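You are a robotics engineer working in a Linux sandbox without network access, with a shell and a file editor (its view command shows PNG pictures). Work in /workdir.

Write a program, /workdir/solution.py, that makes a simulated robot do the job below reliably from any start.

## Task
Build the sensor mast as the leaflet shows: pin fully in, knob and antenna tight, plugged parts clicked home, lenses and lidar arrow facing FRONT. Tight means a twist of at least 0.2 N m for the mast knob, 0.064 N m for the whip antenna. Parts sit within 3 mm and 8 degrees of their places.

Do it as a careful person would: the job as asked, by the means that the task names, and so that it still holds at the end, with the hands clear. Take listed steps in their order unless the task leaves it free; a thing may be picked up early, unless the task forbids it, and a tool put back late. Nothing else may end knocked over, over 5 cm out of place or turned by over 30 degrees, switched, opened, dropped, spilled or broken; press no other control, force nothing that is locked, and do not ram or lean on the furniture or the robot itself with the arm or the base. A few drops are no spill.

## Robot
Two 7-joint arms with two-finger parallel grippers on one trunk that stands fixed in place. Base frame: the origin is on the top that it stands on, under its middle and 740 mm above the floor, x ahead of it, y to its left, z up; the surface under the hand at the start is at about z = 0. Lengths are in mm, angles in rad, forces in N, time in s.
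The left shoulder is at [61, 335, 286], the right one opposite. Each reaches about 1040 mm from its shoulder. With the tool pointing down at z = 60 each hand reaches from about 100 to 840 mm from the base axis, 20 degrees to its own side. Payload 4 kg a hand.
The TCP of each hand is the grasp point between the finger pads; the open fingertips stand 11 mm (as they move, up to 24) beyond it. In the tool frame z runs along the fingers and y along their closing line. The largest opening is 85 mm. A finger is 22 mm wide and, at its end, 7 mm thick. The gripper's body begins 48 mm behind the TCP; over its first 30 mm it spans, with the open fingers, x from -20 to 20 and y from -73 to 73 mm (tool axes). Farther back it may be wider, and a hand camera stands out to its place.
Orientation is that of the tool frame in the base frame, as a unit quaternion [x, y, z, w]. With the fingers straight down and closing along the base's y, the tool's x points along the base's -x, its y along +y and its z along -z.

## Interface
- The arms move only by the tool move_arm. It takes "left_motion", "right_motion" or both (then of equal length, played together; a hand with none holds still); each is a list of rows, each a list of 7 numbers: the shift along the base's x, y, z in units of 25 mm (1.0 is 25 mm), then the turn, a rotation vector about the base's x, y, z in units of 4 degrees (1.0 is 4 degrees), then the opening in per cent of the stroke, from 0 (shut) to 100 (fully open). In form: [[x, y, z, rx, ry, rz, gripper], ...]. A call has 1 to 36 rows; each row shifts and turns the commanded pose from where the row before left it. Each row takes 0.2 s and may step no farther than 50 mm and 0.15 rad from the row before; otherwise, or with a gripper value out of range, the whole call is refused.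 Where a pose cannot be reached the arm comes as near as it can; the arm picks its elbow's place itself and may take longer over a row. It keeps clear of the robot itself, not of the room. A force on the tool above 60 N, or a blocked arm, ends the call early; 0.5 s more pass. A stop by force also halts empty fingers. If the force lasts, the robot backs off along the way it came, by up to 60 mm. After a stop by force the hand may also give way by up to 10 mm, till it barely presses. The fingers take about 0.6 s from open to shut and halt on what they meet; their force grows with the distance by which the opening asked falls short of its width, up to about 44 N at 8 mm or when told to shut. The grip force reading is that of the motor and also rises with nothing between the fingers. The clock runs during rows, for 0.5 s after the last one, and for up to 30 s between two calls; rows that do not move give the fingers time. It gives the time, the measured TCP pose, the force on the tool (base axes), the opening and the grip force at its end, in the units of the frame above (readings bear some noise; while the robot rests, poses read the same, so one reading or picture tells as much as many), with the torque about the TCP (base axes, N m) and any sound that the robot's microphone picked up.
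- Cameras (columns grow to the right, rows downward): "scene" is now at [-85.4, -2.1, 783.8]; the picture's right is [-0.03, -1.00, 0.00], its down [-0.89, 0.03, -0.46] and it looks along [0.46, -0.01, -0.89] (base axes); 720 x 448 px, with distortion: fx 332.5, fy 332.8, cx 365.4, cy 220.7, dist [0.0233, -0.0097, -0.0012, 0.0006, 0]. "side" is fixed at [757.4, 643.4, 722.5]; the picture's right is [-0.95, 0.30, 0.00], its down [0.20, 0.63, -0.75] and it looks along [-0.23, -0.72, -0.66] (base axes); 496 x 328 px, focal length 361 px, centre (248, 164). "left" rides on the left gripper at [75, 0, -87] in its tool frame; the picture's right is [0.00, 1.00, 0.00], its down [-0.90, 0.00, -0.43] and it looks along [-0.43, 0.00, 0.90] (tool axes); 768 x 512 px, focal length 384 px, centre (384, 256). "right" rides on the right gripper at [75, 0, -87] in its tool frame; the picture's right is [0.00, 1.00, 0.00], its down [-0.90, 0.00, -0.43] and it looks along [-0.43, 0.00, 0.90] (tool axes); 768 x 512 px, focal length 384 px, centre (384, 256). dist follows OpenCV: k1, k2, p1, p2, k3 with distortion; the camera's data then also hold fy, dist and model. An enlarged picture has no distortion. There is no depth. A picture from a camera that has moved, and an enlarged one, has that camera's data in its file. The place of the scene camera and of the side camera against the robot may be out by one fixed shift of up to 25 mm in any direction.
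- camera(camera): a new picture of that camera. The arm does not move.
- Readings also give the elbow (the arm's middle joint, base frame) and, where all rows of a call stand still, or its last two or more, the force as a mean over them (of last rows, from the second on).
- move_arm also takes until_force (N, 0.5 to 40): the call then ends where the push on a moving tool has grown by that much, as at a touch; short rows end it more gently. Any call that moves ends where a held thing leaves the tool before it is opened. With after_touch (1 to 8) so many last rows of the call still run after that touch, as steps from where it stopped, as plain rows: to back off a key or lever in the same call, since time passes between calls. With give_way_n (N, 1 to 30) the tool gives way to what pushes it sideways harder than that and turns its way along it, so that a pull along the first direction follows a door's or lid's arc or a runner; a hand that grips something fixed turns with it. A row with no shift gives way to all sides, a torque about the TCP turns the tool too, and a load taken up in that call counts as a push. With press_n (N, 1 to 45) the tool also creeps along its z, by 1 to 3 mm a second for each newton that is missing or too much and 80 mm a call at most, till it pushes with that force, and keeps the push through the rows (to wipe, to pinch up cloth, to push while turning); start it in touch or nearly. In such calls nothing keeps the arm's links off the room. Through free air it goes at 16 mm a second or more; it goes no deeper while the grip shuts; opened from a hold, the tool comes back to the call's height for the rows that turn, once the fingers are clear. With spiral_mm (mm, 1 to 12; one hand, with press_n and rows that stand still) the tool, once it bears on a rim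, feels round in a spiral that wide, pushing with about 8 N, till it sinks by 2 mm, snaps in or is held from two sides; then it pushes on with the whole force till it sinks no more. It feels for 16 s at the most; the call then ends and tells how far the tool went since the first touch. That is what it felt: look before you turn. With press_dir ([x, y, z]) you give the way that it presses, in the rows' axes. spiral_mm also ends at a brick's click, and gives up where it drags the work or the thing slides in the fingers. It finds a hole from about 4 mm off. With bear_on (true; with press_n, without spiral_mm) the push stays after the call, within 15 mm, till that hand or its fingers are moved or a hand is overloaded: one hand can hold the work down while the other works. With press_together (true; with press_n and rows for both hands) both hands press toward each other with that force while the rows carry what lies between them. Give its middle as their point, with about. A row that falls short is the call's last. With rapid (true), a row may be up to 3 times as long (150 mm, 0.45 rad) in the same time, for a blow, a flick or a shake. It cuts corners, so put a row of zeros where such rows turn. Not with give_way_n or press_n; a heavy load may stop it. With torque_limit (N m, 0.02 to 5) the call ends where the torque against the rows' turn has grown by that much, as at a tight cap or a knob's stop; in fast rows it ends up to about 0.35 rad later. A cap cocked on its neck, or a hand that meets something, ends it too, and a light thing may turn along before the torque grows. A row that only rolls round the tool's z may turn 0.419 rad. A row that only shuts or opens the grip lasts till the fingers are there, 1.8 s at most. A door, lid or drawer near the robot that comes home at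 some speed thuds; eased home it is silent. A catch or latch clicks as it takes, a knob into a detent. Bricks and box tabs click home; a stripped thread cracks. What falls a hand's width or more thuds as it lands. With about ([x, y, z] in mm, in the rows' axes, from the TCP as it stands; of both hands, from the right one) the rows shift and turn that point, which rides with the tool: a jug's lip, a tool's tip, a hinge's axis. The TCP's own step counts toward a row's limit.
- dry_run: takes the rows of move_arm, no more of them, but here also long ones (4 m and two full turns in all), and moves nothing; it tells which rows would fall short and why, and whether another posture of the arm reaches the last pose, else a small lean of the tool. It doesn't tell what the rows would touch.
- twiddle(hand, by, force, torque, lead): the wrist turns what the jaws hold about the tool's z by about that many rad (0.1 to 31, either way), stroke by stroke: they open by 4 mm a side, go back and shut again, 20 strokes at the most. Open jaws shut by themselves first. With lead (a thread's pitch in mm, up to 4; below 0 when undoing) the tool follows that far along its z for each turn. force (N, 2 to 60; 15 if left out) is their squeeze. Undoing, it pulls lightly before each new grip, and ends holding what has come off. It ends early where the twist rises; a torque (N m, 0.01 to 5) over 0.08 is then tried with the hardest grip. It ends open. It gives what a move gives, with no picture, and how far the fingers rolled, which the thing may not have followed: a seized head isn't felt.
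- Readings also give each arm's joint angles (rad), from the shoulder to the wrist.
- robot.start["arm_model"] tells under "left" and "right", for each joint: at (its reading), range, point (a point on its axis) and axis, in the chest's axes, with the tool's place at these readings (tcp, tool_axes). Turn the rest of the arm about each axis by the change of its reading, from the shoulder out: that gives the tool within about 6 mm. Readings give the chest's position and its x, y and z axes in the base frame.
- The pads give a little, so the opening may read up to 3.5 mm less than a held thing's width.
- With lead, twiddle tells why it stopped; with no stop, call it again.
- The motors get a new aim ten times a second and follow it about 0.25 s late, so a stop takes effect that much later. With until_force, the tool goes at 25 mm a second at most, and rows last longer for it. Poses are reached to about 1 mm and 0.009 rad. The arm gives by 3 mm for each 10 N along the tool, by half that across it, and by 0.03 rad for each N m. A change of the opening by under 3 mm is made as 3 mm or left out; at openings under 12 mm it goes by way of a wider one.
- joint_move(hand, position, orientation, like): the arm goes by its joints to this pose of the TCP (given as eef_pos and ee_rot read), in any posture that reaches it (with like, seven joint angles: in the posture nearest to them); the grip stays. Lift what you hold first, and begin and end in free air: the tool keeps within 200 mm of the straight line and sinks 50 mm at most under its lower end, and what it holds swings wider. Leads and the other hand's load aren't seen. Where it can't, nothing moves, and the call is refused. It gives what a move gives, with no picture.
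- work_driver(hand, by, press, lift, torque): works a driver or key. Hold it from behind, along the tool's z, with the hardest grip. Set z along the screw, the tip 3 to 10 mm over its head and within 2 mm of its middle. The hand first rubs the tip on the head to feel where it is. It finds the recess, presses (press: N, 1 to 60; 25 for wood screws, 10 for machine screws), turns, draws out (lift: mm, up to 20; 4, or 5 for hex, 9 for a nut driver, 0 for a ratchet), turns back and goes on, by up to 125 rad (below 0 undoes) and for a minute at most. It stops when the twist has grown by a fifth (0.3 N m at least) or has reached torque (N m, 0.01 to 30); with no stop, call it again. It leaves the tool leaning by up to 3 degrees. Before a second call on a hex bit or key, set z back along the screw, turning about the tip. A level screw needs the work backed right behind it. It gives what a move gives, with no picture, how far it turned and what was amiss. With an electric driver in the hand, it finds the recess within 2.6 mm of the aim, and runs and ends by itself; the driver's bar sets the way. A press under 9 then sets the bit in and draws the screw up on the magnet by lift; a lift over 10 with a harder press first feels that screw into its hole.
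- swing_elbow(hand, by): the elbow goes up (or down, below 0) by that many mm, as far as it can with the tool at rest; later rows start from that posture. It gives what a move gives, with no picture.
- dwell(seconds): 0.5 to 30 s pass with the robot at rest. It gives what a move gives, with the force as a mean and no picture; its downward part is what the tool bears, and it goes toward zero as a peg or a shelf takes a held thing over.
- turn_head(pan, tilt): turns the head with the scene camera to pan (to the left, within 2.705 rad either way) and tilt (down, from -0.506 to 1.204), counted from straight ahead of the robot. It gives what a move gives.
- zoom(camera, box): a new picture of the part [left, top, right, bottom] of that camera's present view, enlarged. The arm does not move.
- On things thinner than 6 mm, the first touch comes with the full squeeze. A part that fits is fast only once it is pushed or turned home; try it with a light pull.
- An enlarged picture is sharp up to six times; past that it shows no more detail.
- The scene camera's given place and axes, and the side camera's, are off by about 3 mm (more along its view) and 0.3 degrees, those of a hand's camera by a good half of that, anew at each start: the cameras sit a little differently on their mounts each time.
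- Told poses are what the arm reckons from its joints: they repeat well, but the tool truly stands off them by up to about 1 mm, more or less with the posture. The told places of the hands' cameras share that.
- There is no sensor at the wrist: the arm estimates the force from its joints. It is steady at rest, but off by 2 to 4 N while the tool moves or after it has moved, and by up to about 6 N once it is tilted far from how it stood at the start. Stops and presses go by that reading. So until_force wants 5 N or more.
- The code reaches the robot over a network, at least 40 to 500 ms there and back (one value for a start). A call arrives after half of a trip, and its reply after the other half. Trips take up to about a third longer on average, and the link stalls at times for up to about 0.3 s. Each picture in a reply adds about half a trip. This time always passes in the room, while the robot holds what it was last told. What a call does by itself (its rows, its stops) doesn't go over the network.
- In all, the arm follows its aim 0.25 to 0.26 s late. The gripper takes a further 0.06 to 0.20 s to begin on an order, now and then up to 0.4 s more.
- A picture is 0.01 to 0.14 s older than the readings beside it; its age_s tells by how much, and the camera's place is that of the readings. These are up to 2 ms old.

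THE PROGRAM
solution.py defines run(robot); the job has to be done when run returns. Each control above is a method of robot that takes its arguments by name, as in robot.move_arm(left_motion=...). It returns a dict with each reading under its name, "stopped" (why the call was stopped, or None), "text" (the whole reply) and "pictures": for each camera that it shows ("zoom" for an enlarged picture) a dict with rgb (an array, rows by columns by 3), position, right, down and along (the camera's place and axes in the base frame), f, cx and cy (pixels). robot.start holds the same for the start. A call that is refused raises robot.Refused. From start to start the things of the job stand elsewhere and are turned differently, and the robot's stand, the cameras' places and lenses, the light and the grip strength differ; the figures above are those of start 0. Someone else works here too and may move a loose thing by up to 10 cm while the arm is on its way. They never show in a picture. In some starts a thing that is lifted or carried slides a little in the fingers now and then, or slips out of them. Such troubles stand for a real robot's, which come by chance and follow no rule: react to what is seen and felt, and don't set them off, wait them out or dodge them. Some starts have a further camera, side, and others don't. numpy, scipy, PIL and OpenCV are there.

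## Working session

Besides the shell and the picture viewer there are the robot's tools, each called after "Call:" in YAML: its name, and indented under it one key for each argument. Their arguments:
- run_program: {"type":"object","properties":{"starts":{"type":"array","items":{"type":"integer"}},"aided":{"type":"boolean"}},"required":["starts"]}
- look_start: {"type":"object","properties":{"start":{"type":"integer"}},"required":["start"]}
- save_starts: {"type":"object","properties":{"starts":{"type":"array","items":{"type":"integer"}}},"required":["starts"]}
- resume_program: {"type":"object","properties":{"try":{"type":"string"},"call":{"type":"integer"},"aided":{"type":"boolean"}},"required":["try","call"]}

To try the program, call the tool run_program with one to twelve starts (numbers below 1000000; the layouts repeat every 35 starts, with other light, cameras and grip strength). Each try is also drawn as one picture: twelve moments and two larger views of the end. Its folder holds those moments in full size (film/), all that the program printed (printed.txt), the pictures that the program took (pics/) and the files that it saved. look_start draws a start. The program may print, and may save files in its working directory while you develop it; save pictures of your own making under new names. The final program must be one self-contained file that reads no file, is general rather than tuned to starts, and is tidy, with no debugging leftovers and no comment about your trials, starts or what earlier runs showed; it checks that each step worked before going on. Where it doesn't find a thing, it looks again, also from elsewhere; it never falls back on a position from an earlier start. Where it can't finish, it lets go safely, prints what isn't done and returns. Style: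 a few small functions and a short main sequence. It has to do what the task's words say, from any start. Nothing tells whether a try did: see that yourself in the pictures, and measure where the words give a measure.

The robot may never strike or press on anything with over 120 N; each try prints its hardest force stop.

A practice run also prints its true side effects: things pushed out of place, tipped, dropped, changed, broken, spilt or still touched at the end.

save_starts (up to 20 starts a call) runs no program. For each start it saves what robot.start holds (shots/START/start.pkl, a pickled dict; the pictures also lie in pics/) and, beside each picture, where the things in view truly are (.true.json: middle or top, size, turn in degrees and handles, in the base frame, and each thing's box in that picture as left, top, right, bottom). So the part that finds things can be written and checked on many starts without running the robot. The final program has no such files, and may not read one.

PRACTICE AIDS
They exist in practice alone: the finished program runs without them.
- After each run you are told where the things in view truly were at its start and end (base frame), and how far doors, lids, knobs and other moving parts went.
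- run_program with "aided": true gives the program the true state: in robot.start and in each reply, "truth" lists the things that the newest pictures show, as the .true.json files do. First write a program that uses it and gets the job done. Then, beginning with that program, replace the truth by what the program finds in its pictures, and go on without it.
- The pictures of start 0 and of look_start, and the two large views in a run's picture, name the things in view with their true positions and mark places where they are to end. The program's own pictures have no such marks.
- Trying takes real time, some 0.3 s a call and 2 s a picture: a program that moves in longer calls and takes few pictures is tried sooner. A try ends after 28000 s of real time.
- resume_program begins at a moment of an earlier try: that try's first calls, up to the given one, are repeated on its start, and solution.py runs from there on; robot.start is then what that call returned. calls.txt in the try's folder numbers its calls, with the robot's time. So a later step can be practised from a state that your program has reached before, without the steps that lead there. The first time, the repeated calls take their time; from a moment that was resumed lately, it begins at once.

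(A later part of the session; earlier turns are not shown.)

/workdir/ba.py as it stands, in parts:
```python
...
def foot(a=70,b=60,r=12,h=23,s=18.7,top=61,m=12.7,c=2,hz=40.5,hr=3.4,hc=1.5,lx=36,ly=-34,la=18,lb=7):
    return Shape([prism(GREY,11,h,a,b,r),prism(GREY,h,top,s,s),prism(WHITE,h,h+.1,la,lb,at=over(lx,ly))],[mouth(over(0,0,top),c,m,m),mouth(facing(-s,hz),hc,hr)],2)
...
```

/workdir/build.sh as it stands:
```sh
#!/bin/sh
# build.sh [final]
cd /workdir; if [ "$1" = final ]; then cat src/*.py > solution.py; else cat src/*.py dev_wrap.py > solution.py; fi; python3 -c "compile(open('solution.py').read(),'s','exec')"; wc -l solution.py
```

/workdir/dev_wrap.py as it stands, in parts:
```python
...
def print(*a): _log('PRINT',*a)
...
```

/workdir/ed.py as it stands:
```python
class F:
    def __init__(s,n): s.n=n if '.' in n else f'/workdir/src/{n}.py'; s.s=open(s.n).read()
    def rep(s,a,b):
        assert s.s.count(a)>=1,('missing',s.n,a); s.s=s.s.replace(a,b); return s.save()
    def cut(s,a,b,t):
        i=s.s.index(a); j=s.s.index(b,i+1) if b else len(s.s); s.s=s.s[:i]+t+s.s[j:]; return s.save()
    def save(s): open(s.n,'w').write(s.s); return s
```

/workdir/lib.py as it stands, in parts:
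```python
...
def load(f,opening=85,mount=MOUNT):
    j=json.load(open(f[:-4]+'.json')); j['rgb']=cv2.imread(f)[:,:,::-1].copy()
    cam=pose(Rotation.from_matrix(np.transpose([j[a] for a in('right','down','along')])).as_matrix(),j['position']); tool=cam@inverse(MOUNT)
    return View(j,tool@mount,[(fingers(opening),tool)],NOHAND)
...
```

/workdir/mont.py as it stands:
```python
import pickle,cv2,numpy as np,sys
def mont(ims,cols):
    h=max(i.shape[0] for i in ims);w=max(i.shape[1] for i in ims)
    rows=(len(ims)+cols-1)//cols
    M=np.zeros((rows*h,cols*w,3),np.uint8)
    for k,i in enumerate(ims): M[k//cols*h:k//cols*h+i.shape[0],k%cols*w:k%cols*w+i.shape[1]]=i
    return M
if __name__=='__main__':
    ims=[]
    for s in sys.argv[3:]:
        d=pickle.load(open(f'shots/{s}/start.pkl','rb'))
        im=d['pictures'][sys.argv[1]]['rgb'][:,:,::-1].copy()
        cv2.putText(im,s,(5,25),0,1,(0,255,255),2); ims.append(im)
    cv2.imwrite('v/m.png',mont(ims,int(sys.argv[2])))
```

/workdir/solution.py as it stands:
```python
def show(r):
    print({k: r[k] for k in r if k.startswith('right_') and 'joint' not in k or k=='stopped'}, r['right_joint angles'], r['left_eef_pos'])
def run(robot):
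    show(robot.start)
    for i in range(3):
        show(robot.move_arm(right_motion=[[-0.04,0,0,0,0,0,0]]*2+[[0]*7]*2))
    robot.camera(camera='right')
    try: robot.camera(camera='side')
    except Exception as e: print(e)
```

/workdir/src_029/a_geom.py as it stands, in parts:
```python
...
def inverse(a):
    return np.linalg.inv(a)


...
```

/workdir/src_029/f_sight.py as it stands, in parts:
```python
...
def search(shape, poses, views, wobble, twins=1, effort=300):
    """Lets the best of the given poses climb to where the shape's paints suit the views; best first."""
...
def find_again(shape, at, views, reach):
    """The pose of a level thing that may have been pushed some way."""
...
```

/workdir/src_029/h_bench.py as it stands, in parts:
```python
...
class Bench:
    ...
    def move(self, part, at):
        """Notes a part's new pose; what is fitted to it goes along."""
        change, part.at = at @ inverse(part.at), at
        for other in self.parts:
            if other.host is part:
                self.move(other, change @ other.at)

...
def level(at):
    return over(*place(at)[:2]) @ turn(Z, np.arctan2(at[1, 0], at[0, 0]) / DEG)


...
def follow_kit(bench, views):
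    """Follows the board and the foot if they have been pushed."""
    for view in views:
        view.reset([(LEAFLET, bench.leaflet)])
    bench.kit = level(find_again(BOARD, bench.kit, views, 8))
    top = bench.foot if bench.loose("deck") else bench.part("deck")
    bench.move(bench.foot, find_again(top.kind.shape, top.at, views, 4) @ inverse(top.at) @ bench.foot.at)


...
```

```bash
cd /workdir && ./build.sh final; awk '{printf "%s", ($4=="camera"?"C":$4=="zoom"?"Z":$4=="joint_move"?"j":$4=="twiddle"?"T":"m")} END{print ""}' runs/029_start118/calls.txt; awk '{printf "%s", ($4=="camera"?"C":$4=="zoom"?"Z":$4=="joint_move"?"j":$4=="twiddle"?"T":"m")} END{print ""}' runs/030_start118/calls.txt; sed -n '/^STEPS/,$p;/DECK_SEAT =/p;/DECK_TOP/p' src/c_kit.py; cat lib.py | head -40
```

```text
1823 solution.py
mCmCjjCjjjCjCjjCjCjCjZjZjZjZmjZmmmmjCZmmmmmmCZjjjZjZmjjZmmmmjCZmmmmCZjZjjZmjjZmmmmjjCmCmZmmmmmmZjZjZmjZmmmmjjCZmmTTTmCZmjjjmmmjjjZjZmjZmmmmjCZmmTTmCZmjjjjjmmmjjjZjjZmjjZmmmmjjjCZmmmmmmCZjjZjZmjZmmmmjjjCZmmmmmmmCZmjjjCmmmmmjjZjZmjjZmmmmjjjCZmmmmmmmCZmjjjjjCmmmmmmmjjjmmmjjZjZmjZmmmmjjjZmmmmjZjZmjjjjjZmmmmjjjmCmZmmmmmmmCmZjjjZjZjCjCjCjjCjjZjjZmjZmmmmjjZmmmmjZjZmjjjZmmmmjjjCZmmmmmmmCZjZjZmjZmmmmjjCZmmmmmmmCZmjCmmmmmjZjZmjZmmmmjjCZmmmmmmmCZmjCmmmmmmmmjjmmmjCjCjCjjCmjjjmmmjCjCjCjjCmjjjmmmjj
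mCmCjjCjjjCjCjjCjCjCjZjZjZjZmjjZmmmmjCZmmmmmmCZjjjZjZmjjZmmmmjCZmmmmCZjjZjjZmjjZmmmmjjCmCmZmmmmmmZjZjZmjZmmmmjjCZmmTTTmCZmjjjmmmmjjjZjZmjjZmmmmjCZmmTTmCZmjjjjjmmmjjjZjZmjZmmmmjjjCZmmmmmmCZjjZjZmjZmmmmjjjCZmmmmmmmCZjjZjZmjZmmmmjjjCZmmmmmmmCZmjjjjjCmmmmmmmjjjmmmmjjZjZmjZmmmmjjjZmmmmjZjZmjjjjjZmmmmjjjmCmZmmmmmmmCmZjjjZjjZmjZmmmmjjZmmmmjZjZmjjjZmmmmjjjjCZmmmmmmmCZjZjZmjZmmmmjjCZmmmmmmmCZmjCmmmmmmjZjZmjZmmmmjjCZmmmmmmmCZmjCmmmmmmmjjmmmmjjj
BOARD_TOP, FOOT_TOP, PIN_HEIGHT, SOCKET_TOP, DECK_TOP = 11, 26, 42, 61, 114
STEPS = [("mast", "foot", over(0, 0, FOOT_TOP)), ("pin", "foot", PIN_SEAT), ("deck", "foot", over(0, 0, DECK_TOP)),
STEPS = [("mast", "foot", over(0, 0, FOOT_TOP)), ("pin", "foot", PIN_SEAT), ("deck", "foot", over(0, 0, DECK_TOP)),
         ("knob", "deck", over(0, 0, 12)), ("antenna", "deck", over(88, 54, 2)), ("lidar", "deck", over(0, 47)),
         ("beacon", "deck", over(52, 30)), ("receiver", "deck", over(-74, 42)),
         ("lamp", "deck", over(-40, -29)), ("lamp", "deck", over(40, -29)),
         ("camera", "deck", over(-82, -27)), ("camera", "deck", over(82, -27))]

FULL_OPENING = 85.2
TRUNK = Shape([prism(GREY, 0, 345, 55, at=over(60, y)) for y in (-330, 330)]
              + [prism(GREY, 0, 140, 54), prism(GREY, 60, 850, 75, 45, at=over(-90, 0))], spacing=80)
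TRUNK_SHADE = Shape([prism(GREY, 0, 200, 80, at=over(60, y)) for y in (-330, 330)], spacing=90)
MOUNT = pose(np.transpose([[0, 1, 0], [-0.9028, 0, -0.4301], [-0.4301, 0, 0.9028]]), [75, 0, -87.2])
PALM = Shape([solid(BLACK, (-49, 20, 22), (-80, 20, 42), (-100, 20, 40)), prism(BLACK, -170, -100, 39),
              prism(BLACK, -120, -83, 13, 17, at=over(-43, 0)), prism(BLACK, -115, -82, 28, 13, at=over(69, 0)),
              prism(BLACK, -170, -135, 22, 46, at=over(57, 0))], spacing=14)


def tip(opening):
    """How far the fingertips stand beyond the TCP."""
    return np.sqrt(57 ** 2 - (opening / 2 - 5.5) ** 2) - 32.3


def pads(opening):
    outline = [*ring(0, 10.85, 18.65, 5)[:10, :2], (-10.85, -18.65), (10.85, -18.65)]
    return [(BLACK, ConvexHull([[x, side * (opening / 2 + y), z + tip(opening) - 18.6] for x, z in outline
                                for y in layer])) for side in (-1, 1) for layer in ((0, 1.4), (1.4, 6.5))]


@lru_cache(64)
def fingers(opening):
    """The pads, their backs and the links that carry them."""
    y, z = opening / 2, tip(opening)
    plates = ((8, [(y + 6, z - 6), (y + 13.5, z - 8), (y + 13.5, z - 40), (y + 6, z - 40)]),
              (14, [(y + 2, z - 38), (y + 30, z - 44), (64 + y / 7, -62 - y * 0.65), (30, -85), (y + 2, z - 50)]),
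              (19.5, [(y * 0.7, z - 58), (y * 0.7 + 16, z - 58), (22, -83), (5, -83)]))
    return Shape(pads(opening) + [(BLACK, ConvexHull([[x, side * a, b] for x in (-half, half) for a, b in outline]))
                                  for half, outline in plates for side in (-1, 1)], spacing=11)


import glob,os,pickle,json,sys,time
for _f in sorted(glob.glob('/workdir/src/*.py')): exec(compile(open(_f).read(),_f,'exec'))
from mont import mont
np.set_printoptions(precision=2,suppress=True,linewidth=200)
def draw(shape,at,v,size=384,zoom=.58):
    im=(255*(np.clip(v.rgb[:,:,::-1],0,255)/255)**.7).astype('u1').copy()
    p,_=shape.edges_seen(place(inverse(at)@v.camera)); p=carry(at,p); px=v.project(p[v.sees(p)])
    if len(px)<3: px=np.array([[0,0],[768,512.]])
    c=(px.min(0)+px.max(0))/2; r=(px.max(0)-px.min(0)).max()*zoom; k=size/2/r
    im=cv2.warpAffine(im,np.array([[k,0,size/2-k*c[0]],[0,k,size/2-k*c[1]]]),(size,size))
    for x,y in (px-c)*k+size/2: cv2.circle(im,(int(round(x)),int(round(y))),1,(255,0,255),-1)
    return im
NAMES={'square mast':'mast','lock pin':'pin','sensor deck':'deck','mast knob':'knob','whip antenna':'antenna','mast lidar':'lidar','status beacon':'beacon','position receiver':'receiver','head lamp':'lamp','mast camera':'camera'}
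import types
@lru_cache(None)
def fake_hand(d,name):
    V=[View(dict(rgb=cv2.imread(f)[:,:,::-1],f=1,cx=0,cy=0),MOUNT) for f in sorted(glob.glob(f'{d}/pics/00?_{name}.png'))[:2]]
    return types.SimpleNamespace(cast=colour_cast(V))
NOHAND=types.SimpleNamespace(cast=np.zeros(3))
def load(f,opening=85,mount=MOUNT):
    j=json.load(open(f[:-4]+'.json')); j['rgb']=cv2.imread(f)[:,:,::-1].copy()
    cam=pose(Rotation.from_matrix(np.transpose([j[a] for a in('right','down','along')])).as_matrix(),j['position']); tool=cam@inverse(MOUNT)
    return View(j,tool@mount,[(fingers(opening),tool)],NOHAND)
def truth_of(s):
    out={}
    for f in glob.glob(f'/workdir/shots/{s%35}/pics/*.true.json'):
        t=json.load(open(f))
        for x in (t if isinstance(t,list) else t['things']): out[(x['name'],tuple(x['centre']))]=x
    return list(out.values())
def label(im,t):
    cv2.putText(im,t,(3,14),0,.45,(0,0,0),3); cv2.putText(im,t,(3,14),0,.45,(0,255,255),1); return im
def unpack(p,hand=NOHAND):
    return View(dict(rgb=cv2.imdecode(p['png'],1),f=p['f'],cx=p['c'][0],cy=p['c'][1]),p['camera'],[(globals()[s.upper()] if isinstance(s,str) else fingers(s),a) for s,a in p['screens']],hand)
def grabs(pat,who=None,name=None):
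    for f in sorted(glob.glob(f'/workdir/runs/{pat}/grab.pkl')):
        if os.path.getsize(f):
            d=f[:-9]; C=[(k['camera'],list(r['pictures'].values())[0]['position']) for n,k,r in pickle.load(open(d+'/rec.pkl','rb'))[1] if n in('camera','zoom') and isinstance(r,dict)]
            who_took=lambda p:fake_hand(d,min(C,key=lambda c:length(c[1]-place(p['camera'])))[0])
            for r in pickle.load(open(f,'rb')):
                if who in(None,r['who']) and name in(None,r['name']): yield {**r,'run':f.split('/')[-2],'views':[unpack(p,who_took(p)) for p in r['views']]}
```

```bash
cd /workdir && cat > t40.py <<'EOF'
# error of deck / foot estimates (sight_host, find_again) against the truth of the end; pin push 'short'
import re,glob,pickle,numpy as np,sys
E={}
for d in sorted(glob.glob('runs/02[78]_*')+glob.glob('runs/030_*')):
    start,calls=pickle.load(open(d+'/rec.pkl','rb')); n=0; tr={}; S=[]; prev=None
    for l in open(d+'/log.txt'):
        m=re.match(r'  #(\d+) ',l)
        if m:
            n=int(m[1])
            mm=re.search(r"move_ \[(.*?)\] \{'until_force': 8\} p \[(.*?)\]",l); p=np.array(re.search(r' p \[(.*?)\]',l)[1].split(),float)
            if mm:
                st=np.array(mm[1].split(),float)
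                if abs(st[2])<2: S.append(round(9-(p-prev)@st/np.linalg.norm(st),1))
            prev=p
        m=re.search(r'fit\d+ (sight_host|find_again) (deck|foot) .* mid \[(.*?)\]',l)
        if m:
            name={'deck':'sensor deck','foot':'mast foot'}[m[2]]
            T=[t for c in calls[max(n-2,0):n+2] if isinstance(c[2],dict) for t in c[2].get('truth') or [] if t['name']==name]
            if T: E.setdefault(m[1]+m[2],[]).append(np.linalg.norm((np.array(m[3].split(),float)-T[-1]['centre'])[:2]))
    print(d[5:],*S,end=' | ')
print()
for k,v in E.items(): print(k,len(v),np.percentile(v,[50,90,99,100]).round(1))
EOF
OMP_NUM_THREADS=1 python t40.py
```

```text
027_start59 0.9 -0.2 1.5 1.8 | 027_start70 0.1 -0.1 0.2 0.5 | 027_start78 1.9 1.9 1.5 0.3 | 027_start84 0.5 0.9 1.3 -0.1 | 027_start85 0.8 0.4 0.9 | 027_start86 0.4 0.6 0.1 0.4 | 027_start87 1.0 1.4 1.1 1.0 | 027_start88 0.2 0.4 -0.1 0.2 | 027_start89 1.1 0.4 0.6 0.8 | 027_start90 -0.4 0.1 0.6 -0.8 | 027_start91 0.3 0.6 1.0 0.6 | 027_start92 -1.5 -1.4 -2.0 -2.1 | 028_start100 1.7 0.5 0.4 0.4 0.1 | 028_start101 0.7 -0.3 -0.0 -0.4 0.1 | 028_start102 0.3 0.1 0.1 0.3 | 028_start103 0.4 0.4 0.2 0.8 | 028_start85 0.0 -0.2 1.1 0.2 | 028_start93 0.3 0.2 0.8 -0.2 | 028_start94 1.2 1.1 1.5 1.0 | 028_start95 -0.3 0.6 0.8 1.6 | 028_start96 -0.2 -0.1 0.2 0.0 | 028_start97 0.8 1.2 0.2 -1.4 | 028_start98 1.0 0.9 0.8 0.8 | 028_start99 0.1 0.5 0.8 -1.3 | 030_start118 1.1 2.2 1.4 1.0 | 030_start122 1.5 1.3 1.0 1.1 | 030_start123 0.3 0.6 0.4 0.2 | 030_start124 0.9 0.6 0.8 0.4 | 030_start125 0.7 1.0 0.6 1.2 | 030_start126 1.5 2.5 2.5 2.6 | 030_start127 -1.7 -1.3 -1.3 -1.9 | 030_start128 -0.6 0.0 -0.0 -0.3 | 030_start129 1.3 1.0 1.2 0.9 | 030_start130 -0.1 1.2 -0.3 -0.2 | 030_start131 -0.0 0.1 0.2 -0.0 | 030_start132 1.3 1.2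 0.7 0.4 | 
find_againfoot 90 [0.9 1.5 1.8 1.9]
sight_hostfoot 182 [0.7 1.5 2.5 2.6]
sight_hostdeck 788 [0.7 1.4 2.1 6.5]
find_againdeck 45 [1.  1.5 2.1 2.3]
```

```bash
cd /workdir && python - <<'EOF'
from ed import F
F('h_bench').rep("""    bench.move(bench.foot, find_again(top.kind.shape, top.at, views, 4) @ inverse(top.at) @ bench.foot.at)
""","""    at = find_again(top.kind.shape, top.at, views, 4)
    bench.move(bench.foot, level(at))
    bench.move(top, at)
""")
EOF
sed -i 's/if T: E.setdefault(\(.*\)$/if T:\n                E.setdefault(\1\n                if E[m[1]+m[2]][-1]>2.4: print("\\nOUT",d,n,l.strip(),T[-1]["centre"])/' t40.py; OMP_NUM_THREADS=1 python t40.py | grep OUT | cut -c1-200
```

```text
OUT runs/027_start59 555 fit228 sight_host deck m0.81 n175 d [1.5 -0.5 -1.4] [0.1 -0.2 0.0] mid [480.7 -1.7 110.2] tilt [2] [479.0, 0.0, 111.0]
OUT runs/027_start87 190 fit67 sight_host deck m0.53 n363 d [1.6 0.6 -0.6] [-0.4 -0.1 -1.1] mid [583.2 -199.1 110.6] tilt [0] [579.0, -200.0, 111.0]
OUT runs/027_start92 112 fit46 sight_host foot m0.74 n465 d [1.7 1.8 0.1] [0.5 -0.2 -0.1] mid [493.3 -3.0 36.4] tilt [0] [491.0, -4.0, 36.0]
OUT runs/028_start96 88 fit36 sight_host foot m0.66 n96 d [-1.2 -3.2 -0.3] [0.0 -0.1 -0.6] mid [489.6 -6.2 36.2] tilt [0] [491.0, -4.0, 36.0]
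OUT runs/028_start96 93 fit39 sight_host foot m0.65 n115 d [-0.0 0.1 0.1] [-0.0 -0.0 0.2] mid [489.5 -6.1 36.3] tilt [0] [491.0, -4.0, 36.0]
OUT runs/028_start98 230 fit79 sight_host deck m0.81 n46 d [2.4 -2.6 1.5] [-0.1 -0.0 -1.7] mid [483.1 -18.0 112.0] tilt [0] [479.0, -13.0, 111.0]
OUT runs/030_start122 189 fit67 sight_host deck m0.56 n364 d [2.8 -0.2 -1.0] [-0.2 -0.3 -0.3] mid [585.0 -200.0 110.5] tilt [1] [580.0, -200.0, 111.0]
```

```bash
cd /workdir; grep -n -B3 -A12 'fit67 sight_host' runs/030_start122/log.txt | cut -c1-170; grep -B2 -A6 'fit79 sight_host' runs/028_start98/log.txt | cut -c1-170; cat im.py; python im.py 030_start122 '[67]' 1; ls runs/030_start122/pics | sed -n '100,125p' | tr '\n' ' '
```

```text
194-  #187 t720 r move_ [0.0 0.0 0.0]  p [540.8 -196.5 141.0] F [-0 0 -2] w 55.2  {'M': [-0.37, 0.32, -1.92]}
195-  #188 t721 r move_ [-0.2 0.0 8.3]  p [540.5 -196.7 142.4] F [-0 0 -3] w 55.2  
196-  #189 t723 r move_ [-34.8 10.0 41.4]  p [506.4 -186.7 183.5] F [0 0 -3] w 55.2  
197:   fit67 sight_host deck m0.56 n364 d [2.8 -0.2 -1.0] [-0.2 -0.3 -0.3] mid [585.0 -200.0 110.5] tilt [1]
198-   fit68 check_seated lidar m0.53 n1 d [-0.3 0.2 -0.5] [-2.4 -0.5 -0.5] mid [550.9 -199.7 130.1] tilt [3]
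199-  #192 t728 r joint   p [573.4 -104.9 273.6] F [-0 0 -3] w 55.2  
200-  #193 t731 r joint   p [639.1 -22.4 146.2] F [-1 -0 -1] w 55.2  
201-  #195 t734 r joint   p [688.6 -82.5 156.8] F [-1 -1 -3] w 55.2  
202-   fit69 settle beacon m0.73 n430 d [0.1 -0.0 -0.2] [-0.0 0.0 0.1] mid [703.8 -42.4 22.0] tilt [90]
203-   fit71 inspect beacon m0.84 n1 d [1.5 -0.9 -0.1] [27.7 13.7 -0.4] mid [703.7 -42.4 22.1] tilt [92]
204-PLAN beacon cost 12.9 right ASIDE w 22 tilts 7 0 tip [0 6 20] cpu 7.6
205-  #197 t747 r move_ [0.0 0.0 0.0]  p [688.3 -82.0 156.5] F [-1 -1 -3] w 30.4  {'M': [-0.84, -1.31, -2.79]}
206-  #198 t750 r joint   p [705.3 -137.4 62.3] F [0 -1 -1] w 30.4  
207-  #199 t753 r joint   p [705.0 -31.8 95.6] F [1 0 -2] w 30.4  
208-   fit73 last_look beacon m0.88 n218 d [-0.5 0.3 0.0] [0.0 -0.0 -0.0] mid [703.2 -42.1 22.2] tilt [92]
209-  #201 t755 r move_ [0.1 -2.0 -19.8]  p [705.0 -34.2 76.2] F [1 -0 -2] w 30.4  
  #228 t788 l move_ [0.0 0.0 103.3]  p [448.4 88.5 266.8] F [2 2 1] w 29.3  
  #230 t792 l move_ [0.0 0.0 -103.3]  p [448.2 88.1 163.1] F [3 1 1] w 29.3  
   fit79 sight_host deck m0.81 n46 d [2.4 -2.6 1.5] [-0.1 -0.0 -1.7] mid [483.1 -18.0 112.0] tilt [0]
   fit80 check_seated beacon m0.37 n1 d [0.0 0.0 -1.1] [-0.1 -0.0 0.0] mid [436.2 9.6 130.2] tilt [0]
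  #232 t796 l move_ [0.0 0.0 0.0]  p [448.3 88.3 163.6] F [3 0 1] w 0.0  {'M': [2.82, 0.25, 1.05]}
  #233 t799 l joint   p [442.5 49.0 242.1] F [3 2 -1] w 0.0  
  #234 t802 l joint   p [435.8 9.1 202.0] F [3 -1 -1] w 0.0  
   fit81 sight_host deck m0.69 n206 d [-4.0 4.8 -0.7] [-0.2 -0.7 1.9] mid [479.5 -13.5 111.2] tilt [1]
  #236 t804 l move_ [-5.4 3.2 -14.8] {'until_force': 9} p [430.4 12.9 187.2] F [1 0 -1] w 0.0  
# im.py RUN 'range(..)' [cols] -> v/m.png of fit overlays
import sys,pickle,cv2,glob
from mont import mont
I=pickle.load(open((glob.glob(f'runs/{sys.argv[1]}'))[0]+'/ims.pkl','rb')); cv2.imwrite('v/m.png',mont([cv2.imdecode(I[i],1) for i in eval(sys.argv[2]) if i<len(I)],int(sys.argv[3]) if len(sys.argv)>3 else 6))
201_zoom.png 204_zoom.json 204_zoom.png 207_zoom.json 207_zoom.png 218_right.json 218_right.png 219_zoom.json 219_zoom.png 226_right.json 226_right.png 227_zoom.json 227_zoom.png 231_zoom.json 231_zoom.png 233_zoom.json 233_zoom.png 237_zoom.json 237_zoom.png 246_zoom.json 246_zoom.png 252_zoom.json 252_zoom.png 254_zoom.json 254_zoom.png 262_zoom.json 
```

```bash
cd /workdir && ./build.sh && cp -r src src_032
```

```text
1889 solution.py
```

Call:
run_program:
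  starts: [133,134,135,136,137,138,139,140,141,142,143,144]
  aided: true

```text
start 133: the program ran to its end; ended at 1354 s after 483 calls; force stops 0; side effects: none; picture: runs/032_start133/film.png
truly, at the start (base frame, mm): square mast middle [658.0, -28.0, 66.0], turned 135.0 degrees; lock pin middle [474.0, 149.0, 28.0], turned 135.0 degrees; sensor deck middle [605.0, -227.0, 30.0], turned 135.0 degrees; mast lidar middle [311.0, 64.0, 38.0], turned 135.0 degrees; mast knob middle [612.0, -74.0, 23.0], turned 135.0 degrees; whip antenna middle [293.0, 209.0, 47.0], turned 135.0 degrees; mast camera middle [881.0, -151.0, 21.0], turned 171.0 degrees; mast camera middle [166.0, 174.0, 32.0], turned -26.0 degrees; head lamp middle [697.0, -195.0, 22.0], turned -138.0 degrees; head lamp middle [371.0, 98.0, 22.0], turned 6.0 degrees; position receiver middle [284.0, 363.0, 13.0], turned 98.0 degrees; status beacon middle [385.0, 176.0, 22.0], turned -96.0 degrees; mast leaflet middle [238.0, -165.0, 133.0], turned 138.0 degrees; mast foot middle [491.0, -4.0, 36.0], turned 135.0 degrees; mast kit board middle [495.0, 0.0, 15.0], turned 135.0 degrees
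truly, at the end (base frame, mm): square mast middle [491.0, -4.0, 81.0], turned 135.0 degrees; lock pin middle [497.0, 2.0, 42.0], turned 134.0 degrees; sensor deck middle [482.0, -13.0, 111.0], turned 135.0 degrees; mast lidar middle [458.0, -37.0, 131.0], turned 135.0 degrees; mast knob middle [491.0, -4.0, 138.0], turned 141.0 degrees; whip antenna middle [391.0, 21.0, 153.0], turned 95.0 degrees; mast camera middle [573.0, -38.0, 127.0], turned 135.0 degrees; mast camera middle [458.0, 78.0, 127.0], turned 135.0 degrees; head lamp middle [542.0, -10.0, 124.0], turned 134.0 degrees; head lamp middle [486.0, 47.0, 124.0], turned 135.0 degrees; position receiver middle [514.0, -86.0, 119.0], turned 135.0 degrees; status beacon middle [434.0, 12.0, 130.0], turned 82.0 degrees

start 134: the program ran to its end; ended at 1343 s after 467 calls; force stops 0; side effects: none; picture: runs/032_start134/film.png
truly, at the start (base frame, mm): square mast middle [658.0, -28.0, 66.0], turned 135.0 degrees; lock pin middle [474.0, 149.0, 28.0], turned 135.0 degrees; sensor deck middle [605.0, -227.0, 30.0], turned 135.0 degrees; mast lidar middle [311.0, 64.0, 38.0], turned 135.0 degrees; mast knob middle [612.0, -74.0, 23.0], turned 135.0 degrees; whip antenna middle [293.0, 209.0, 47.0], turned 135.0 degrees; mast camera middle [737.0, -135.0, 32.0], turned -115.0 degrees; mast camera middle [374.0, 332.0, 32.0], turned 112.0 degrees; head lamp middle [838.0, -199.0, 11.0], turned 76.0 degrees; head lamp middle [198.0, 196.0, 22.0], turned 131.0 degrees; position receiver middle [238.0, 95.0, 24.0], turned -46.0 degrees; status beacon middle [508.0, 211.0, 22.0], turned 108.0 degrees; mast leaflet middle [262.0, -215.0, 133.0], turned 145.0 degrees; mast foot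 middle [491.0, -4.0, 36.0], turned 135.0 degrees; mast kit board middle [495.0, 0.0, 15.0], turned 135.0 degrees
truly, at the end (base frame, mm): square mast middle [491.0, -4.0, 81.0], turned 134.0 degrees; lock pin middle [497.0, 2.0, 42.0], turned 134.0 degrees; sensor deck middle [481.0, -14.0, 111.0], turned 134.0 degrees; mast lidar middle [457.0, -37.0, 131.0], turned 134.0 degrees; mast knob middle [491.0, -4.0, 138.0], turned 125.0 degrees; whip antenna middle [391.0, 22.0, 153.0], turned 108.0 degrees; mast camera middle [572.0, -39.0, 127.0], turned 134.0 degrees; mast camera middle [458.0, 78.0, 127.0], turned 134.0 degrees; head lamp middle [542.0, -11.0, 124.0], turned 135.0 degrees; head lamp middle [486.0, 47.0, 124.0], turned 134.0 degrees; position receiver middle [513.0, -86.0, 119.0], turned -46.0 degrees; status beacon middle [434.0, 13.0, 130.0], turned 44.0 degrees

start 135: the program ran to its end; ended at 1625 s after 539 calls; force stops 0; side effects: none; picture: runs/032_start135/film.png
truly, at the start (base frame, mm): square mast middle [635.0, 295.0, 66.0], turned -180.0 degrees; lock pin middle [380.0, 291.0, 28.0], turned 180.0 degrees; sensor deck middle [738.0, 117.0, 30.0], turned -180.0 degrees; mast lidar middle [325.0, 115.0, 38.0], turned 180.0 degrees; mast knob middle [635.0, 230.0, 23.0], turned -180.0 degrees; whip antenna middle [210.0, 205.0, 47.0], turned -180.0 degrees; mast camera middle [768.0, 305.0, 32.0], turned 90.0 degrees; mast camera middle [58.0, 233.0, 21.0], turned -65.0 degrees; head lamp middle [748.0, 359.0, 22.0], turned 78.0 degrees; head lamp middle [197.0, 388.0, 13.0], turned 93.0 degrees; position receiver middle [267.0, 219.0, 24.0], turned 78.0 degrees; status beacon middle [179.0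, 160.0, 22.0], turned -66.0 degrees; mast leaflet middle [419.0, -105.0, 133.0], turned -172.0 degrees; mast foot middle [500.0, 195.0, 36.0], turned 180.0 degrees; mast kit board middle [500.0, 200.0, 15.0], turned 180.0 degrees
truly, at the end (base frame, mm): square mast middle [501.0, 194.0, 81.0], turned -180.0 degrees; lock pin middle [500.0, 202.0, 42.0], turned 180.0 degrees; sensor deck middle [500.0, 180.0, 111.0], turned 179.0 degrees; mast lidar middle [500.0, 146.0, 131.0], turned 179.0 degrees; mast knob middle [501.0, 194.0, 138.0], turned 170.0 degrees; whip antenna middle [412.0, 141.0, 153.0], turned 178.0 degrees; mast camera middle [583.0, 226.0, 127.0], turned 180.0 degrees; mast camera middle [419.0, 228.0, 127.0], turned -180.0 degrees; head lamp middle [541.0, 225.0, 124.0], turned 179.0 degrees; head lamp middle [461.0, 226.0, 124.0], turned 180.0 degrees; position receiver middle [574.0, 151.0, 119.0], turned 179.0 degrees; status beacon middle [448.0, 165.0, 130.0], turned 122.0 degrees

start 136: the program ran to its end; ended at 1210 s after 430 calls; force stops 0; side effects: none; picture: runs/032_start136/film.png
truly, at the start (base frame, mm): square mast middle [658.0, -28.0, 66.0], turned 135.0 degrees; lock pin middle [474.0, 149.0, 28.0], turned 135.0 degrees; sensor deck middle [605.0, -227.0, 30.0], turned 135.0 degrees; mast lidar middle [311.0, 64.0, 38.0], turned 135.0 degrees; mast knob middle [610.0, -97.0, 23.0], turned 138.0 degrees; whip antenna middle [293.0, 209.0, 47.0], turned 135.0 degrees; mast camera middle [736.0, -118.0, 32.0], turned -133.0 degrees; mast camera middle [347.0, 233.0, 32.0], turned 7.0 degrees; head lamp middle [848.0, -185.0, 13.0], turned -48.0 degrees; head lamp middle [307.0,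 346.0, 11.0], turned -48.0 degrees; position receiver middle [485.0, 258.0, 14.0], turned -78.0 degrees; status beacon middle [269.0, 23.0, 22.0], turned -61.0 degrees; mast leaflet middle [254.0, -195.0, 133.0], turned 127.0 degrees; mast foot middle [491.0, -4.0, 36.0], turned 135.0 degrees; mast kit board middle [495.0, 0.0, 15.0], turned 135.0 degrees
truly, at the end (base frame, mm): square mast middle [491.0, -4.0, 81.0], turned 134.0 degrees; lock pin middle [497.0, 2.0, 42.0], turned 134.0 degrees; sensor deck middle [481.0, -13.0, 111.0], turned 134.0 degrees; mast lidar middle [457.0, -36.0, 131.0], turned 134.0 degrees; mast knob middle [491.0, -4.0, 138.0], turned 141.0 degrees; whip antenna middle [391.0, 23.0, 153.0], turned 105.0 degrees; mast camera middle [572.0, -39.0, 127.0], turned 134.0 degrees; mast camera middle [458.0, 79.0, 127.0], turned 136.0 degrees; head lamp middle [542.0, -10.0, 124.0], turned 134.0 degrees; head lamp middle [486.0, 47.0, 124.0], turned 135.0 degrees; position receiver middle [513.0, -86.0, 119.0], turned -135.0 degrees; status beacon middle [434.0, 13.0, 130.0], turned 30.0 degrees

start 137: the program ran to its end; ended at 1387 s after 474 calls; force stops 0; side effects: none; picture: runs/032_start137/film.png
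truly, at the start (base frame, mm): square mast middle [658.0, -28.0, 66.0], turned 135.0 degrees; lock pin middle [474.0, 149.0, 28.0], turned 135.0 degrees; sensor deck middle [605.0, -227.0, 30.0], turned 135.0 degrees; mast lidar middle [311.0, 64.0, 38.0], turned 135.0 degrees; mast knob middle [599.0, -87.0, 23.0], turned -156.0 degrees; whip antenna middle [293.0, 209.0, 47.0], turned 135.0 degrees; mast camera middle [785.0, -187.0, 32.0], turned 151.0 degrees; mast camera middle [355.0, 309.0, 33.0], turned 26.0 degrees; head lamp middle [697.0, -127.0, 22.0], turned -56.0 degrees; head lamp middle [278.0, 281.0, 22.0], turned 122.0 degrees; position receiver middle [446.0, 189.0, 24.0], turned 120.0 degrees; status beacon middle [354.0, 115.0, 22.0], turned -41.0 degrees; mast leaflet middle [311.0, -241.0, 133.0], turned 139.0 degrees; mast foot middle [491.0, -4.0, 36.0], turned 135.0 degrees; mast kit board middle [495.0, 0.0, 15.0], turned 135.0 degrees; duster middle [739.0, -448.0, 17.0], its own corners [[742.0, -491.0, 1.0], [631.0, -429.0, 4.0], [651.0, -409.0, 1.0], [844.0, -404.0, 2.0]], 33% lying open
truly, at the end (base frame, mm): square mast middle [491.0, -4.0, 81.0], turned 134.0 degrees; lock pin middle [497.0, 2.0, 42.0], turned 136.0 degrees; sensor deck middle [481.0, -13.0, 111.0], turned 134.0 degrees; mast lidar middle [457.0, -36.0, 131.0], turned 134.0 degrees; mast knob middle [491.0, -4.0, 138.0], turned -162.0 degrees; whip antenna middle [391.0, 22.0, 153.0], turned 116.0 degrees; mast camera middle [573.0, -39.0, 127.0], turned 134.0 degrees; mast camera middle [458.0, 78.0, 127.0], turned 134.0 degrees; head lamp middle [542.0, -10.0, 124.0], turned 134.0 degrees; head lamp middle [486.0, 47.0, 124.0], turned 134.0 degrees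; position receiver middle [513.0, -86.0, 119.0], turned 134.0 degrees; status beacon middle [434.0, 13.0, 130.0], turned 88.0 degrees

start 138: the program ran to its end; ended at 1280 s after 464 calls; force stops 0; side effects: none; picture: runs/032_start138/film.png
truly, at the start (base frame, mm): square mast middle [587.0, -28.0, 66.0], turned 135.0 degrees; lock pin middle [403.0, 149.0, 28.0], turned 135.0 degrees; sensor deck middle [574.0, -199.0, 28.0], turned -137.0 degrees; mast lidar middle [240.0, 64.0, 38.0], turned 135.0 degrees; mast knob middle [541.0, -74.0, 23.0], turned 135.0 degrees; whip antenna middle [223.0, 209.0, 47.0], turned 135.0 degrees; mast camera middle [769.0, -243.0, 18.0], turned 55.0 degrees; mast camera middle [112.0, 139.0, 32.0], turned -19.0 degrees; head lamp middle [671.0, -67.0, 22.0], turned -122.0 degrees; head lamp middle [301.0, 278.0, 22.0], turned 117.0 degrees; position receiver middle [238.0, 370.0, 13.0], turned 138.0 degrees; status beacon middle [142.0, 94.0, 22.0], turned -158.0 degrees; mast foot middle [421.0, -4.0, 36.0], turned 135.0 degrees; mast leaflet middle [211.0, -194.0, 133.0], turned 135.0 degrees; mast kit board middle [424.0, 0.0, 15.0], turned 135.0 degrees
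truly, at the end (base frame, mm): square mast middle [421.0, -4.0, 81.0], turned 135.0 degrees; lock pin middle [426.0, 2.0, 42.0], turned 135.0 degrees; sensor deck middle [411.0, -14.0, 111.0], turned 135.0 degrees; mast lidar middle [387.0, -37.0, 131.0], turned 135.0 degrees; mast knob middle [421.0, -4.0, 138.0], turned 157.0 degrees; whip antenna middle [320.0, 20.0, 153.0], turned -23.0 degrees; mast camera middle [386.0, 78.0, 127.0], turned 134.0 degrees; mast camera middle [502.0, -38.0, 127.0], turned 134.0 degrees; head lamp middle [471.0, -10.0, 124.0], turned 135.0 degrees; head lamp middle [415.0, 47.0, 124.0], turned 135.0 degrees; position receiver middle [443.0, -86.0, 119.0], turned 135.0 degrees; status beacon middle [363.0, 12.0, 130.0], turned -11.0 degrees

start 139: the program ran to its end; ended at 1385 s after 490 calls; force stops 0; side effects: none; picture: runs/032_start139/film.png
truly, at the start (base frame, mm): square mast middle [635.0, 295.0, 66.0], turned -180.0 degrees; lock pin middle [380.0, 291.0, 28.0], turned -180.0 degrees; sensor deck middle [738.0, 117.0, 30.0], turned -180.0 degrees; mast lidar middle [325.0, 115.0, 38.0], turned -180.0 degrees; mast knob middle [635.0, 230.0, 23.0], turned -180.0 degrees; whip antenna middle [210.0, 205.0, 47.0], turned -180.0 degrees; mast camera middle [729.0, 239.0, 32.0], turned -22.0 degrees; mast camera middle [142.0, 118.0, 32.0], turned -106.0 degrees; head lamp middle [867.0, 234.0, 20.0], turned 0.0 degrees; head lamp middle [149.0, 180.0, 22.0], turned 140.0 degrees; position receiver middle [273.0, 177.0, 24.0], turned -180.0 degrees; status beacon middle [211.0, 254.0, 22.0], turned -165.0 degrees; mast leaflet middle [392.0, -100.0, 133.0], turned -171.0 degrees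; mast foot middle [500.0, 195.0, 36.0], turned -180.0 degrees; mast kit board middle [500.0, 200.0, 15.0], turned -180.0 degrees
truly, at the end (base frame, mm): square mast middle [500.0, 195.0, 81.0], turned 180.0 degrees; lock pin middle [500.0, 203.0, 42.0], turned 179.0 degrees; sensor deck middle [500.0, 181.0, 111.0], turned 180.0 degrees; mast lidar middle [500.0, 148.0, 131.0], turned 180.0 degrees; mast knob middle [500.0, 195.0, 138.0], turned 170.0 degrees; whip antenna middle [412.0, 141.0, 153.0], turned 162.0 degrees; mast camera middle [582.0, 228.0, 127.0], turned -180.0 degrees; mast camera middle [418.0, 229.0, 127.0], turned -180.0 degrees; head lamp middle [540.0, 226.0, 124.0], turned 180.0 degrees; head lamp middle [460.0, 226.0, 124.0], turned 179.0 degrees; position receiver middle [574.0, 152.0, 119.0], turned 180.0 degrees; status beacon middle [448.0, 165.0, 130.0], turned 125.0 degrees

start 140: the program ran to its end; ended at 1315 s after 451 calls; force stops 0; side effects: none; picture: runs/032_start140/film.png
truly, at the start (base frame, mm): square mast middle [595.0, -235.0, 66.0], turned 90.0 degrees; lock pin middle [591.0, 20.0, 28.0], turned 90.0 degrees; sensor deck middle [417.0, -338.0, 30.0], turned 90.0 degrees; mast lidar middle [430.0, 44.0, 36.0], turned 172.0 degrees; mast knob middle [530.0, -235.0, 23.0], turned 90.0 degrees; whip antenna middle [505.0, 190.0, 47.0], turned 90.0 degrees; mast camera middle [626.0, -447.0, 26.0], turned 37.0 degrees; mast camera middle [427.0, 300.0, 20.0], turned 12.0 degrees; head lamp middle [639.0, -376.0, 22.0], turned -129.0 degrees; head lamp middle [595.0, 274.0, 14.0], turned 79.0 degrees; position receiver middle [557.0, 133.0, 24.0], turned 74.0 degrees; status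 beacon middle [629.0, 159.0, 22.0], turned 144.0 degrees; mast foot middle [495.0, -100.0, 36.0], turned 90.0 degrees; mast kit board middle [500.0, -100.0, 15.0], turned 90.0 degrees; mast leaflet middle [194.0, -12.0, 133.0], turned 100.0 degrees; duster middle [356.0, -589.0, 17.0], its own corners [[328.0, -622.0, 1.0], [293.0, -499.0, 4.0], [322.0, -499.0, 1.0], [461.0, -633.0, 2.0]], 33% lying open
truly, at the end (base frame, mm): square mast middle [495.0, -100.0, 81.0], turned 90.0 degrees; lock pin middle [503.0, -100.0, 42.0], turned 88.0 degrees; sensor deck middle [481.0, -101.0, 111.0], turned 90.0 degrees; mast lidar middle [447.0, -101.0, 131.0], turned 90.0 degrees; mast knob middle [495.0, -100.0, 138.0], turned 110.0 degrees; whip antenna middle [440.0, -13.0, 153.0], turned 75.0 degrees; mast camera middle [529.0, -182.0, 127.0], turned 91.0 degrees; mast camera middle [528.0, -19.0, 127.0], turned 90.0 degrees; head lamp middle [526.0, -140.0, 124.0], turned 90.0 degrees; head lamp middle [526.0, -60.0, 124.0], turned 92.0 degrees; position receiver middle [453.0, -175.0, 119.0], turned 1.0 degrees; status beacon middle [465.0, -49.0, 130.0], turned 39.0 degrees; duster middle [356.0, -589.0, 17.0], its own corners [[328.0, -622.0, 1.0], [293.0, -499.0, 4.0], [322.0, -499.0, 1.0], [461.0, -633.0, 2.0]], 33% lying open

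start 141: the program ran to its end; ended at 1274 s after 483 calls; force stops 0; side effects: none; picture: runs/032_start141/film.png
truly, at the start (base frame, mm): square mast middle [695.0, -335.0, 66.0], turned 90.0 degrees; lock pin middle [691.0, -80.0, 28.0], turned 90.0 degrees; sensor deck middle [517.0, -438.0, 30.0], turned 90.0 degrees; mast lidar middle [515.0, -25.0, 38.0], turned 90.0 degrees; mast knob middle [630.0, -335.0, 23.0], turned 90.0 degrees; whip antenna middle [605.0, 90.0, 47.0], turned 90.0 degrees; mast camera middle [638.0, -599.0, 21.0], turned -11.0 degrees; mast camera middle [744.0, 187.0, 21.0], turned -79.0 degrees; head lamp middle [646.0, -524.0, 22.0], turned 113.0 degrees; head lamp middle [646.0, -20.0, 22.0], turned 134.0 degrees; position receiver middle [621.0, 136.0, 24.0], turned 173.0 degrees; status beacon middle [459.0, 126.0, 22.0], turned 55.0 degrees; duster middle [456.0, -689.0, 17.0], its own corners [[428.0, -722.0, 1.0], [393.0, -599.0, 4.0], [422.0, -599.0, 1.0], [561.0, -733.0, 2.0]], 33% lying open; mast leaflet middle [289.0, -239.0, 133.0], turned 92.0 degrees; mast foot middle [595.0, -200.0, 36.0], turned 90.0 degrees; mast kit board middle [600.0, -200.0, 15.0], turned 90.0 degrees
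truly, at the end (base frame, mm): square mast middle [595.0, -200.0, 81.0], turned 90.0 degrees; lock pin middle [603.0, -200.0, 42.0], turned 89.0 degrees; sensor deck middle [581.0, -199.0, 111.0], turned 89.0 degrees; mast lidar middle [548.0, -199.0, 131.0], turned 89.0 degrees; mast knob middle [595.0, -200.0, 138.0], turned 102.0 degrees; whip antenna middle [542.0, -111.0, 153.0], turned 102.0 degrees; mast camera middle [630.0, -118.0, 127.0], turned 90.0 degrees; mast camera middle [628.0, -282.0, 127.0], turned 89.0 degrees; head lamp middle [626.0, -240.0, 124.0], turned 89.0 degrees; head lamp middle [627.0, -160.0, 124.0], turned 88.0 degrees; position receiver middle [552.0, -273.0, 119.0], turned -179.0 degrees; status beacon middle [566.0, -147.0, 130.0], turned 137.0 degrees; duster middle [456.0, -689.0, 17.0], its own corners [[428.0, -722.0, 1.0], [393.0, -599.0, 4.0], [422.0, -599.0, 1.0], [561.0, -733.0, 2.0]], 33% lying open

start 142: the program ran to its end; ended at 1307 s after 489 calls; force stops 0; side effects: none; picture: runs/032_start142/film.png
truly, at the start (base frame, mm): square mast middle [658.0, -28.0, 66.0], turned 135.0 degrees; lock pin middle [474.0, 149.0, 28.0], turned 135.0 degrees; sensor deck middle [605.0, -227.0, 30.0], turned 135.0 degrees; mast lidar middle [324.0, 27.0, 36.0], turned 172.0 degrees; mast knob middle [612.0, -74.0, 23.0], turned 135.0 degrees; whip antenna middle [293.0, 209.0, 47.0], turned 135.0 degrees; mast camera middle [776.0, -68.0, 32.0], turned -75.0 degrees; mast camera middle [405.0, 112.0, 32.0], turned 150.0 degrees; head lamp middle [821.0, -227.0, 11.0], turned -23.0 degrees; head lamp middle [381.0, 259.0, 22.0], turned -173.0 degrees; position receiver middle [282.0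, 111.0, 24.0], turned 124.0 degrees; status beacon middle [146.0, 144.0, 22.0], turned 135.0 degrees; mast leaflet middle [244.0, -175.0, 133.0], turned 132.0 degrees; mast foot middle [491.0, -4.0, 36.0], turned 135.0 degrees; mast kit board middle [495.0, 0.0, 15.0], turned 135.0 degrees
truly, at the end (base frame, mm): square mast middle [491.0, -4.0, 81.0], turned 134.0 degrees; lock pin middle [497.0, 2.0, 42.0], turned 134.0 degrees; sensor deck middle [481.0, -13.0, 111.0], turned 134.0 degrees; mast lidar middle [458.0, -37.0, 131.0], turned 135.0 degrees; mast knob middle [491.0, -4.0, 138.0], turned 142.0 degrees; whip antenna middle [391.0, 22.0, 153.0], turned 94.0 degrees; mast camera middle [572.0, -39.0, 127.0], turned 134.0 degrees; mast camera middle [458.0, 79.0, 127.0], turned 135.0 degrees; head lamp middle [486.0, 47.0, 124.0], turned 133.0 degrees; head lamp middle [542.0, -10.0, 124.0], turned 134.0 degrees; position receiver middle [513.0, -86.0, 119.0], turned -136.0 degrees; status beacon middle [433.0, 13.0, 130.0], turned 63.0 degrees

start 143: the program ran to its end; ended at 1240 s after 407 calls; force stops 0; side effects: none; picture: runs/032_start143/film.png
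truly, at the start (base frame, mm): square mast middle [695.0, -335.0, 66.0], turned 90.0 degrees; lock pin middle [690.0, -80.0, 28.0], turned 90.0 degrees; sensor deck middle [517.0, -438.0, 30.0], turned 90.0 degrees; mast lidar middle [529.0, -60.0, 36.0], turned 46.0 degrees; mast knob middle [630.0, -335.0, 23.0], turned 90.0 degrees; whip antenna middle [605.0, 90.0, 47.0], turned 90.0 degrees; mast camera middle [745.0, -521.0, 32.0], turned -62.0 degrees; mast camera middle [451.0, 123.0, 32.0], turned 6.0 degrees; head lamp middle [681.0, -607.0, 11.0], turned -78.0 degrees; head lamp middle [734.0, 53.0, 22.0], turned 49.0 degrees; position receiver middle [610.0, 200.0, 13.0], turned -110.0 degrees; status beacon middle [508.0, 58.0, 22.0], turned -95.0 degrees; mast leaflet middle [297.0, -236.0, 133.0], turned 91.0 degrees; mast foot middle [595.0, -200.0, 36.0], turned 90.0 degrees; mast kit board middle [600.0, -200.0, 15.0], turned 90.0 degrees; duster middle [456.0, -689.0, 17.0], its own corners [[428.0, -722.0, 1.0], [393.0, -599.0, 4.0], [422.0, -599.0, 1.0], [561.0, -733.0, 2.0]], 33% lying open
truly, at the end (base frame, mm): square mast middle [595.0, -200.0, 81.0], turned 90.0 degrees; lock pin middle [603.0, -200.0, 42.0], turned 89.0 degrees; sensor deck middle [581.0, -200.0, 111.0], turned 90.0 degrees; mast lidar middle [548.0, -200.0, 131.0], turned 90.0 degrees; mast knob middle [595.0, -200.0, 138.0], turned 80.0 degrees; whip antenna middle [542.0, -112.0, 153.0], turned 94.0 degrees; mast camera middle [629.0, -282.0, 127.0], turned 90.0 degrees; mast camera middle [629.0, -118.0, 127.0], turned 90.0 degrees; head lamp middle [627.0, -240.0, 124.0], turned 89.0 degrees; head lamp middle [627.0, -160.0, 124.0], turned 90.0 degrees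; position receiver middle [553.0, -274.0, 119.0], turned 179.0 degrees; status beacon middle [566.0, -148.0, 130.0], turned 66.0 degrees; duster middle [456.0, -689.0, 17.0], its own corners [[428.0, -722.0, 1.0], [393.0, -599.0, 4.0], [422.0, -599.0, 1.0], [561.0, -733.0, 2.0]], 33% lying open

start 144: the program ran to its end; ended at 1291 s after 452 calls; force stops 0; side effects: none; picture: runs/032_start144/film.png
truly, at the start (base frame, mm): square mast middle [645.0, -285.0, 66.0], turned 90.0 degrees; lock pin middle [640.0, -30.0, 28.0], turned 90.0 degrees; sensor deck middle [467.0, -388.0, 30.0], turned 90.0 degrees; mast lidar middle [465.0, 25.0, 38.0], turned 90.0 degrees; mast knob middle [580.0, -285.0, 23.0], turned 90.0 degrees; whip antenna middle [555.0, 140.0, 47.0], turned 90.0 degrees; mast camera middle [575.0, -499.0, 32.0], turned -85.0 degrees; mast camera middle [654.0, 123.0, 32.0], turned 67.0 degrees; head lamp middle [562.0, -367.0, 22.0], turned 70.0 degrees; head lamp middle [700.0, 202.0, 22.0], turned -65.0 degrees; position receiver middle [517.0, 227.0, 14.0], turned 149.0 degrees; status beacon middle [457.0, 150.0, 37.0], turned 18.0 degrees; mast leaflet middle [268.0, -245.0, 133.0], turned 91.0 degrees; mast foot middle [545.0, -150.0, 36.0], turned 90.0 degrees; mast kit board middle [550.0, -150.0, 15.0], turned 90.0 degrees; duster middle [406.0, -639.0, 17.0], its own corners [[378.0, -672.0, 1.0], [343.0, -549.0, 4.0], [372.0, -549.0, 1.0], [511.0, -683.0, 2.0]], 33% lying open
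truly, at the end (base frame, mm): square mast middle [545.0, -150.0, 81.0], turned 90.0 degrees; lock pin middle [553.0, -150.0, 42.0], turned 89.0 degrees; sensor deck middle [531.0, -150.0, 111.0], turned 90.0 degrees; mast lidar middle [498.0, -150.0, 131.0], turned 90.0 degrees; mast knob middle [545.0, -150.0, 138.0], turned 90.0 degrees; whip antenna middle [491.0, -62.0, 153.0], turned 90.0 degrees; mast camera middle [578.0, -233.0, 127.0], turned 90.0 degrees; mast camera middle [579.0, -69.0, 127.0], turned 90.0 degrees; head lamp middle [576.0, -191.0, 124.0], turned 88.0 degrees; head lamp middle [577.0, -111.0, 124.0], turned 89.0 degrees; position receiver middle [503.0, -224.0, 119.0], turned 90.0 degrees; status beacon middle [515.0, -98.0, 130.0], turned 19.0 degrees; duster middle [406.0, -639.0, 17.0], its own corners [[378.0, -672.0, 1.0], [343.0, -549.0, 4.0], [372.0, -549.0, 1.0], [511.0, -683.0, 2.0]], 33% lying open
```

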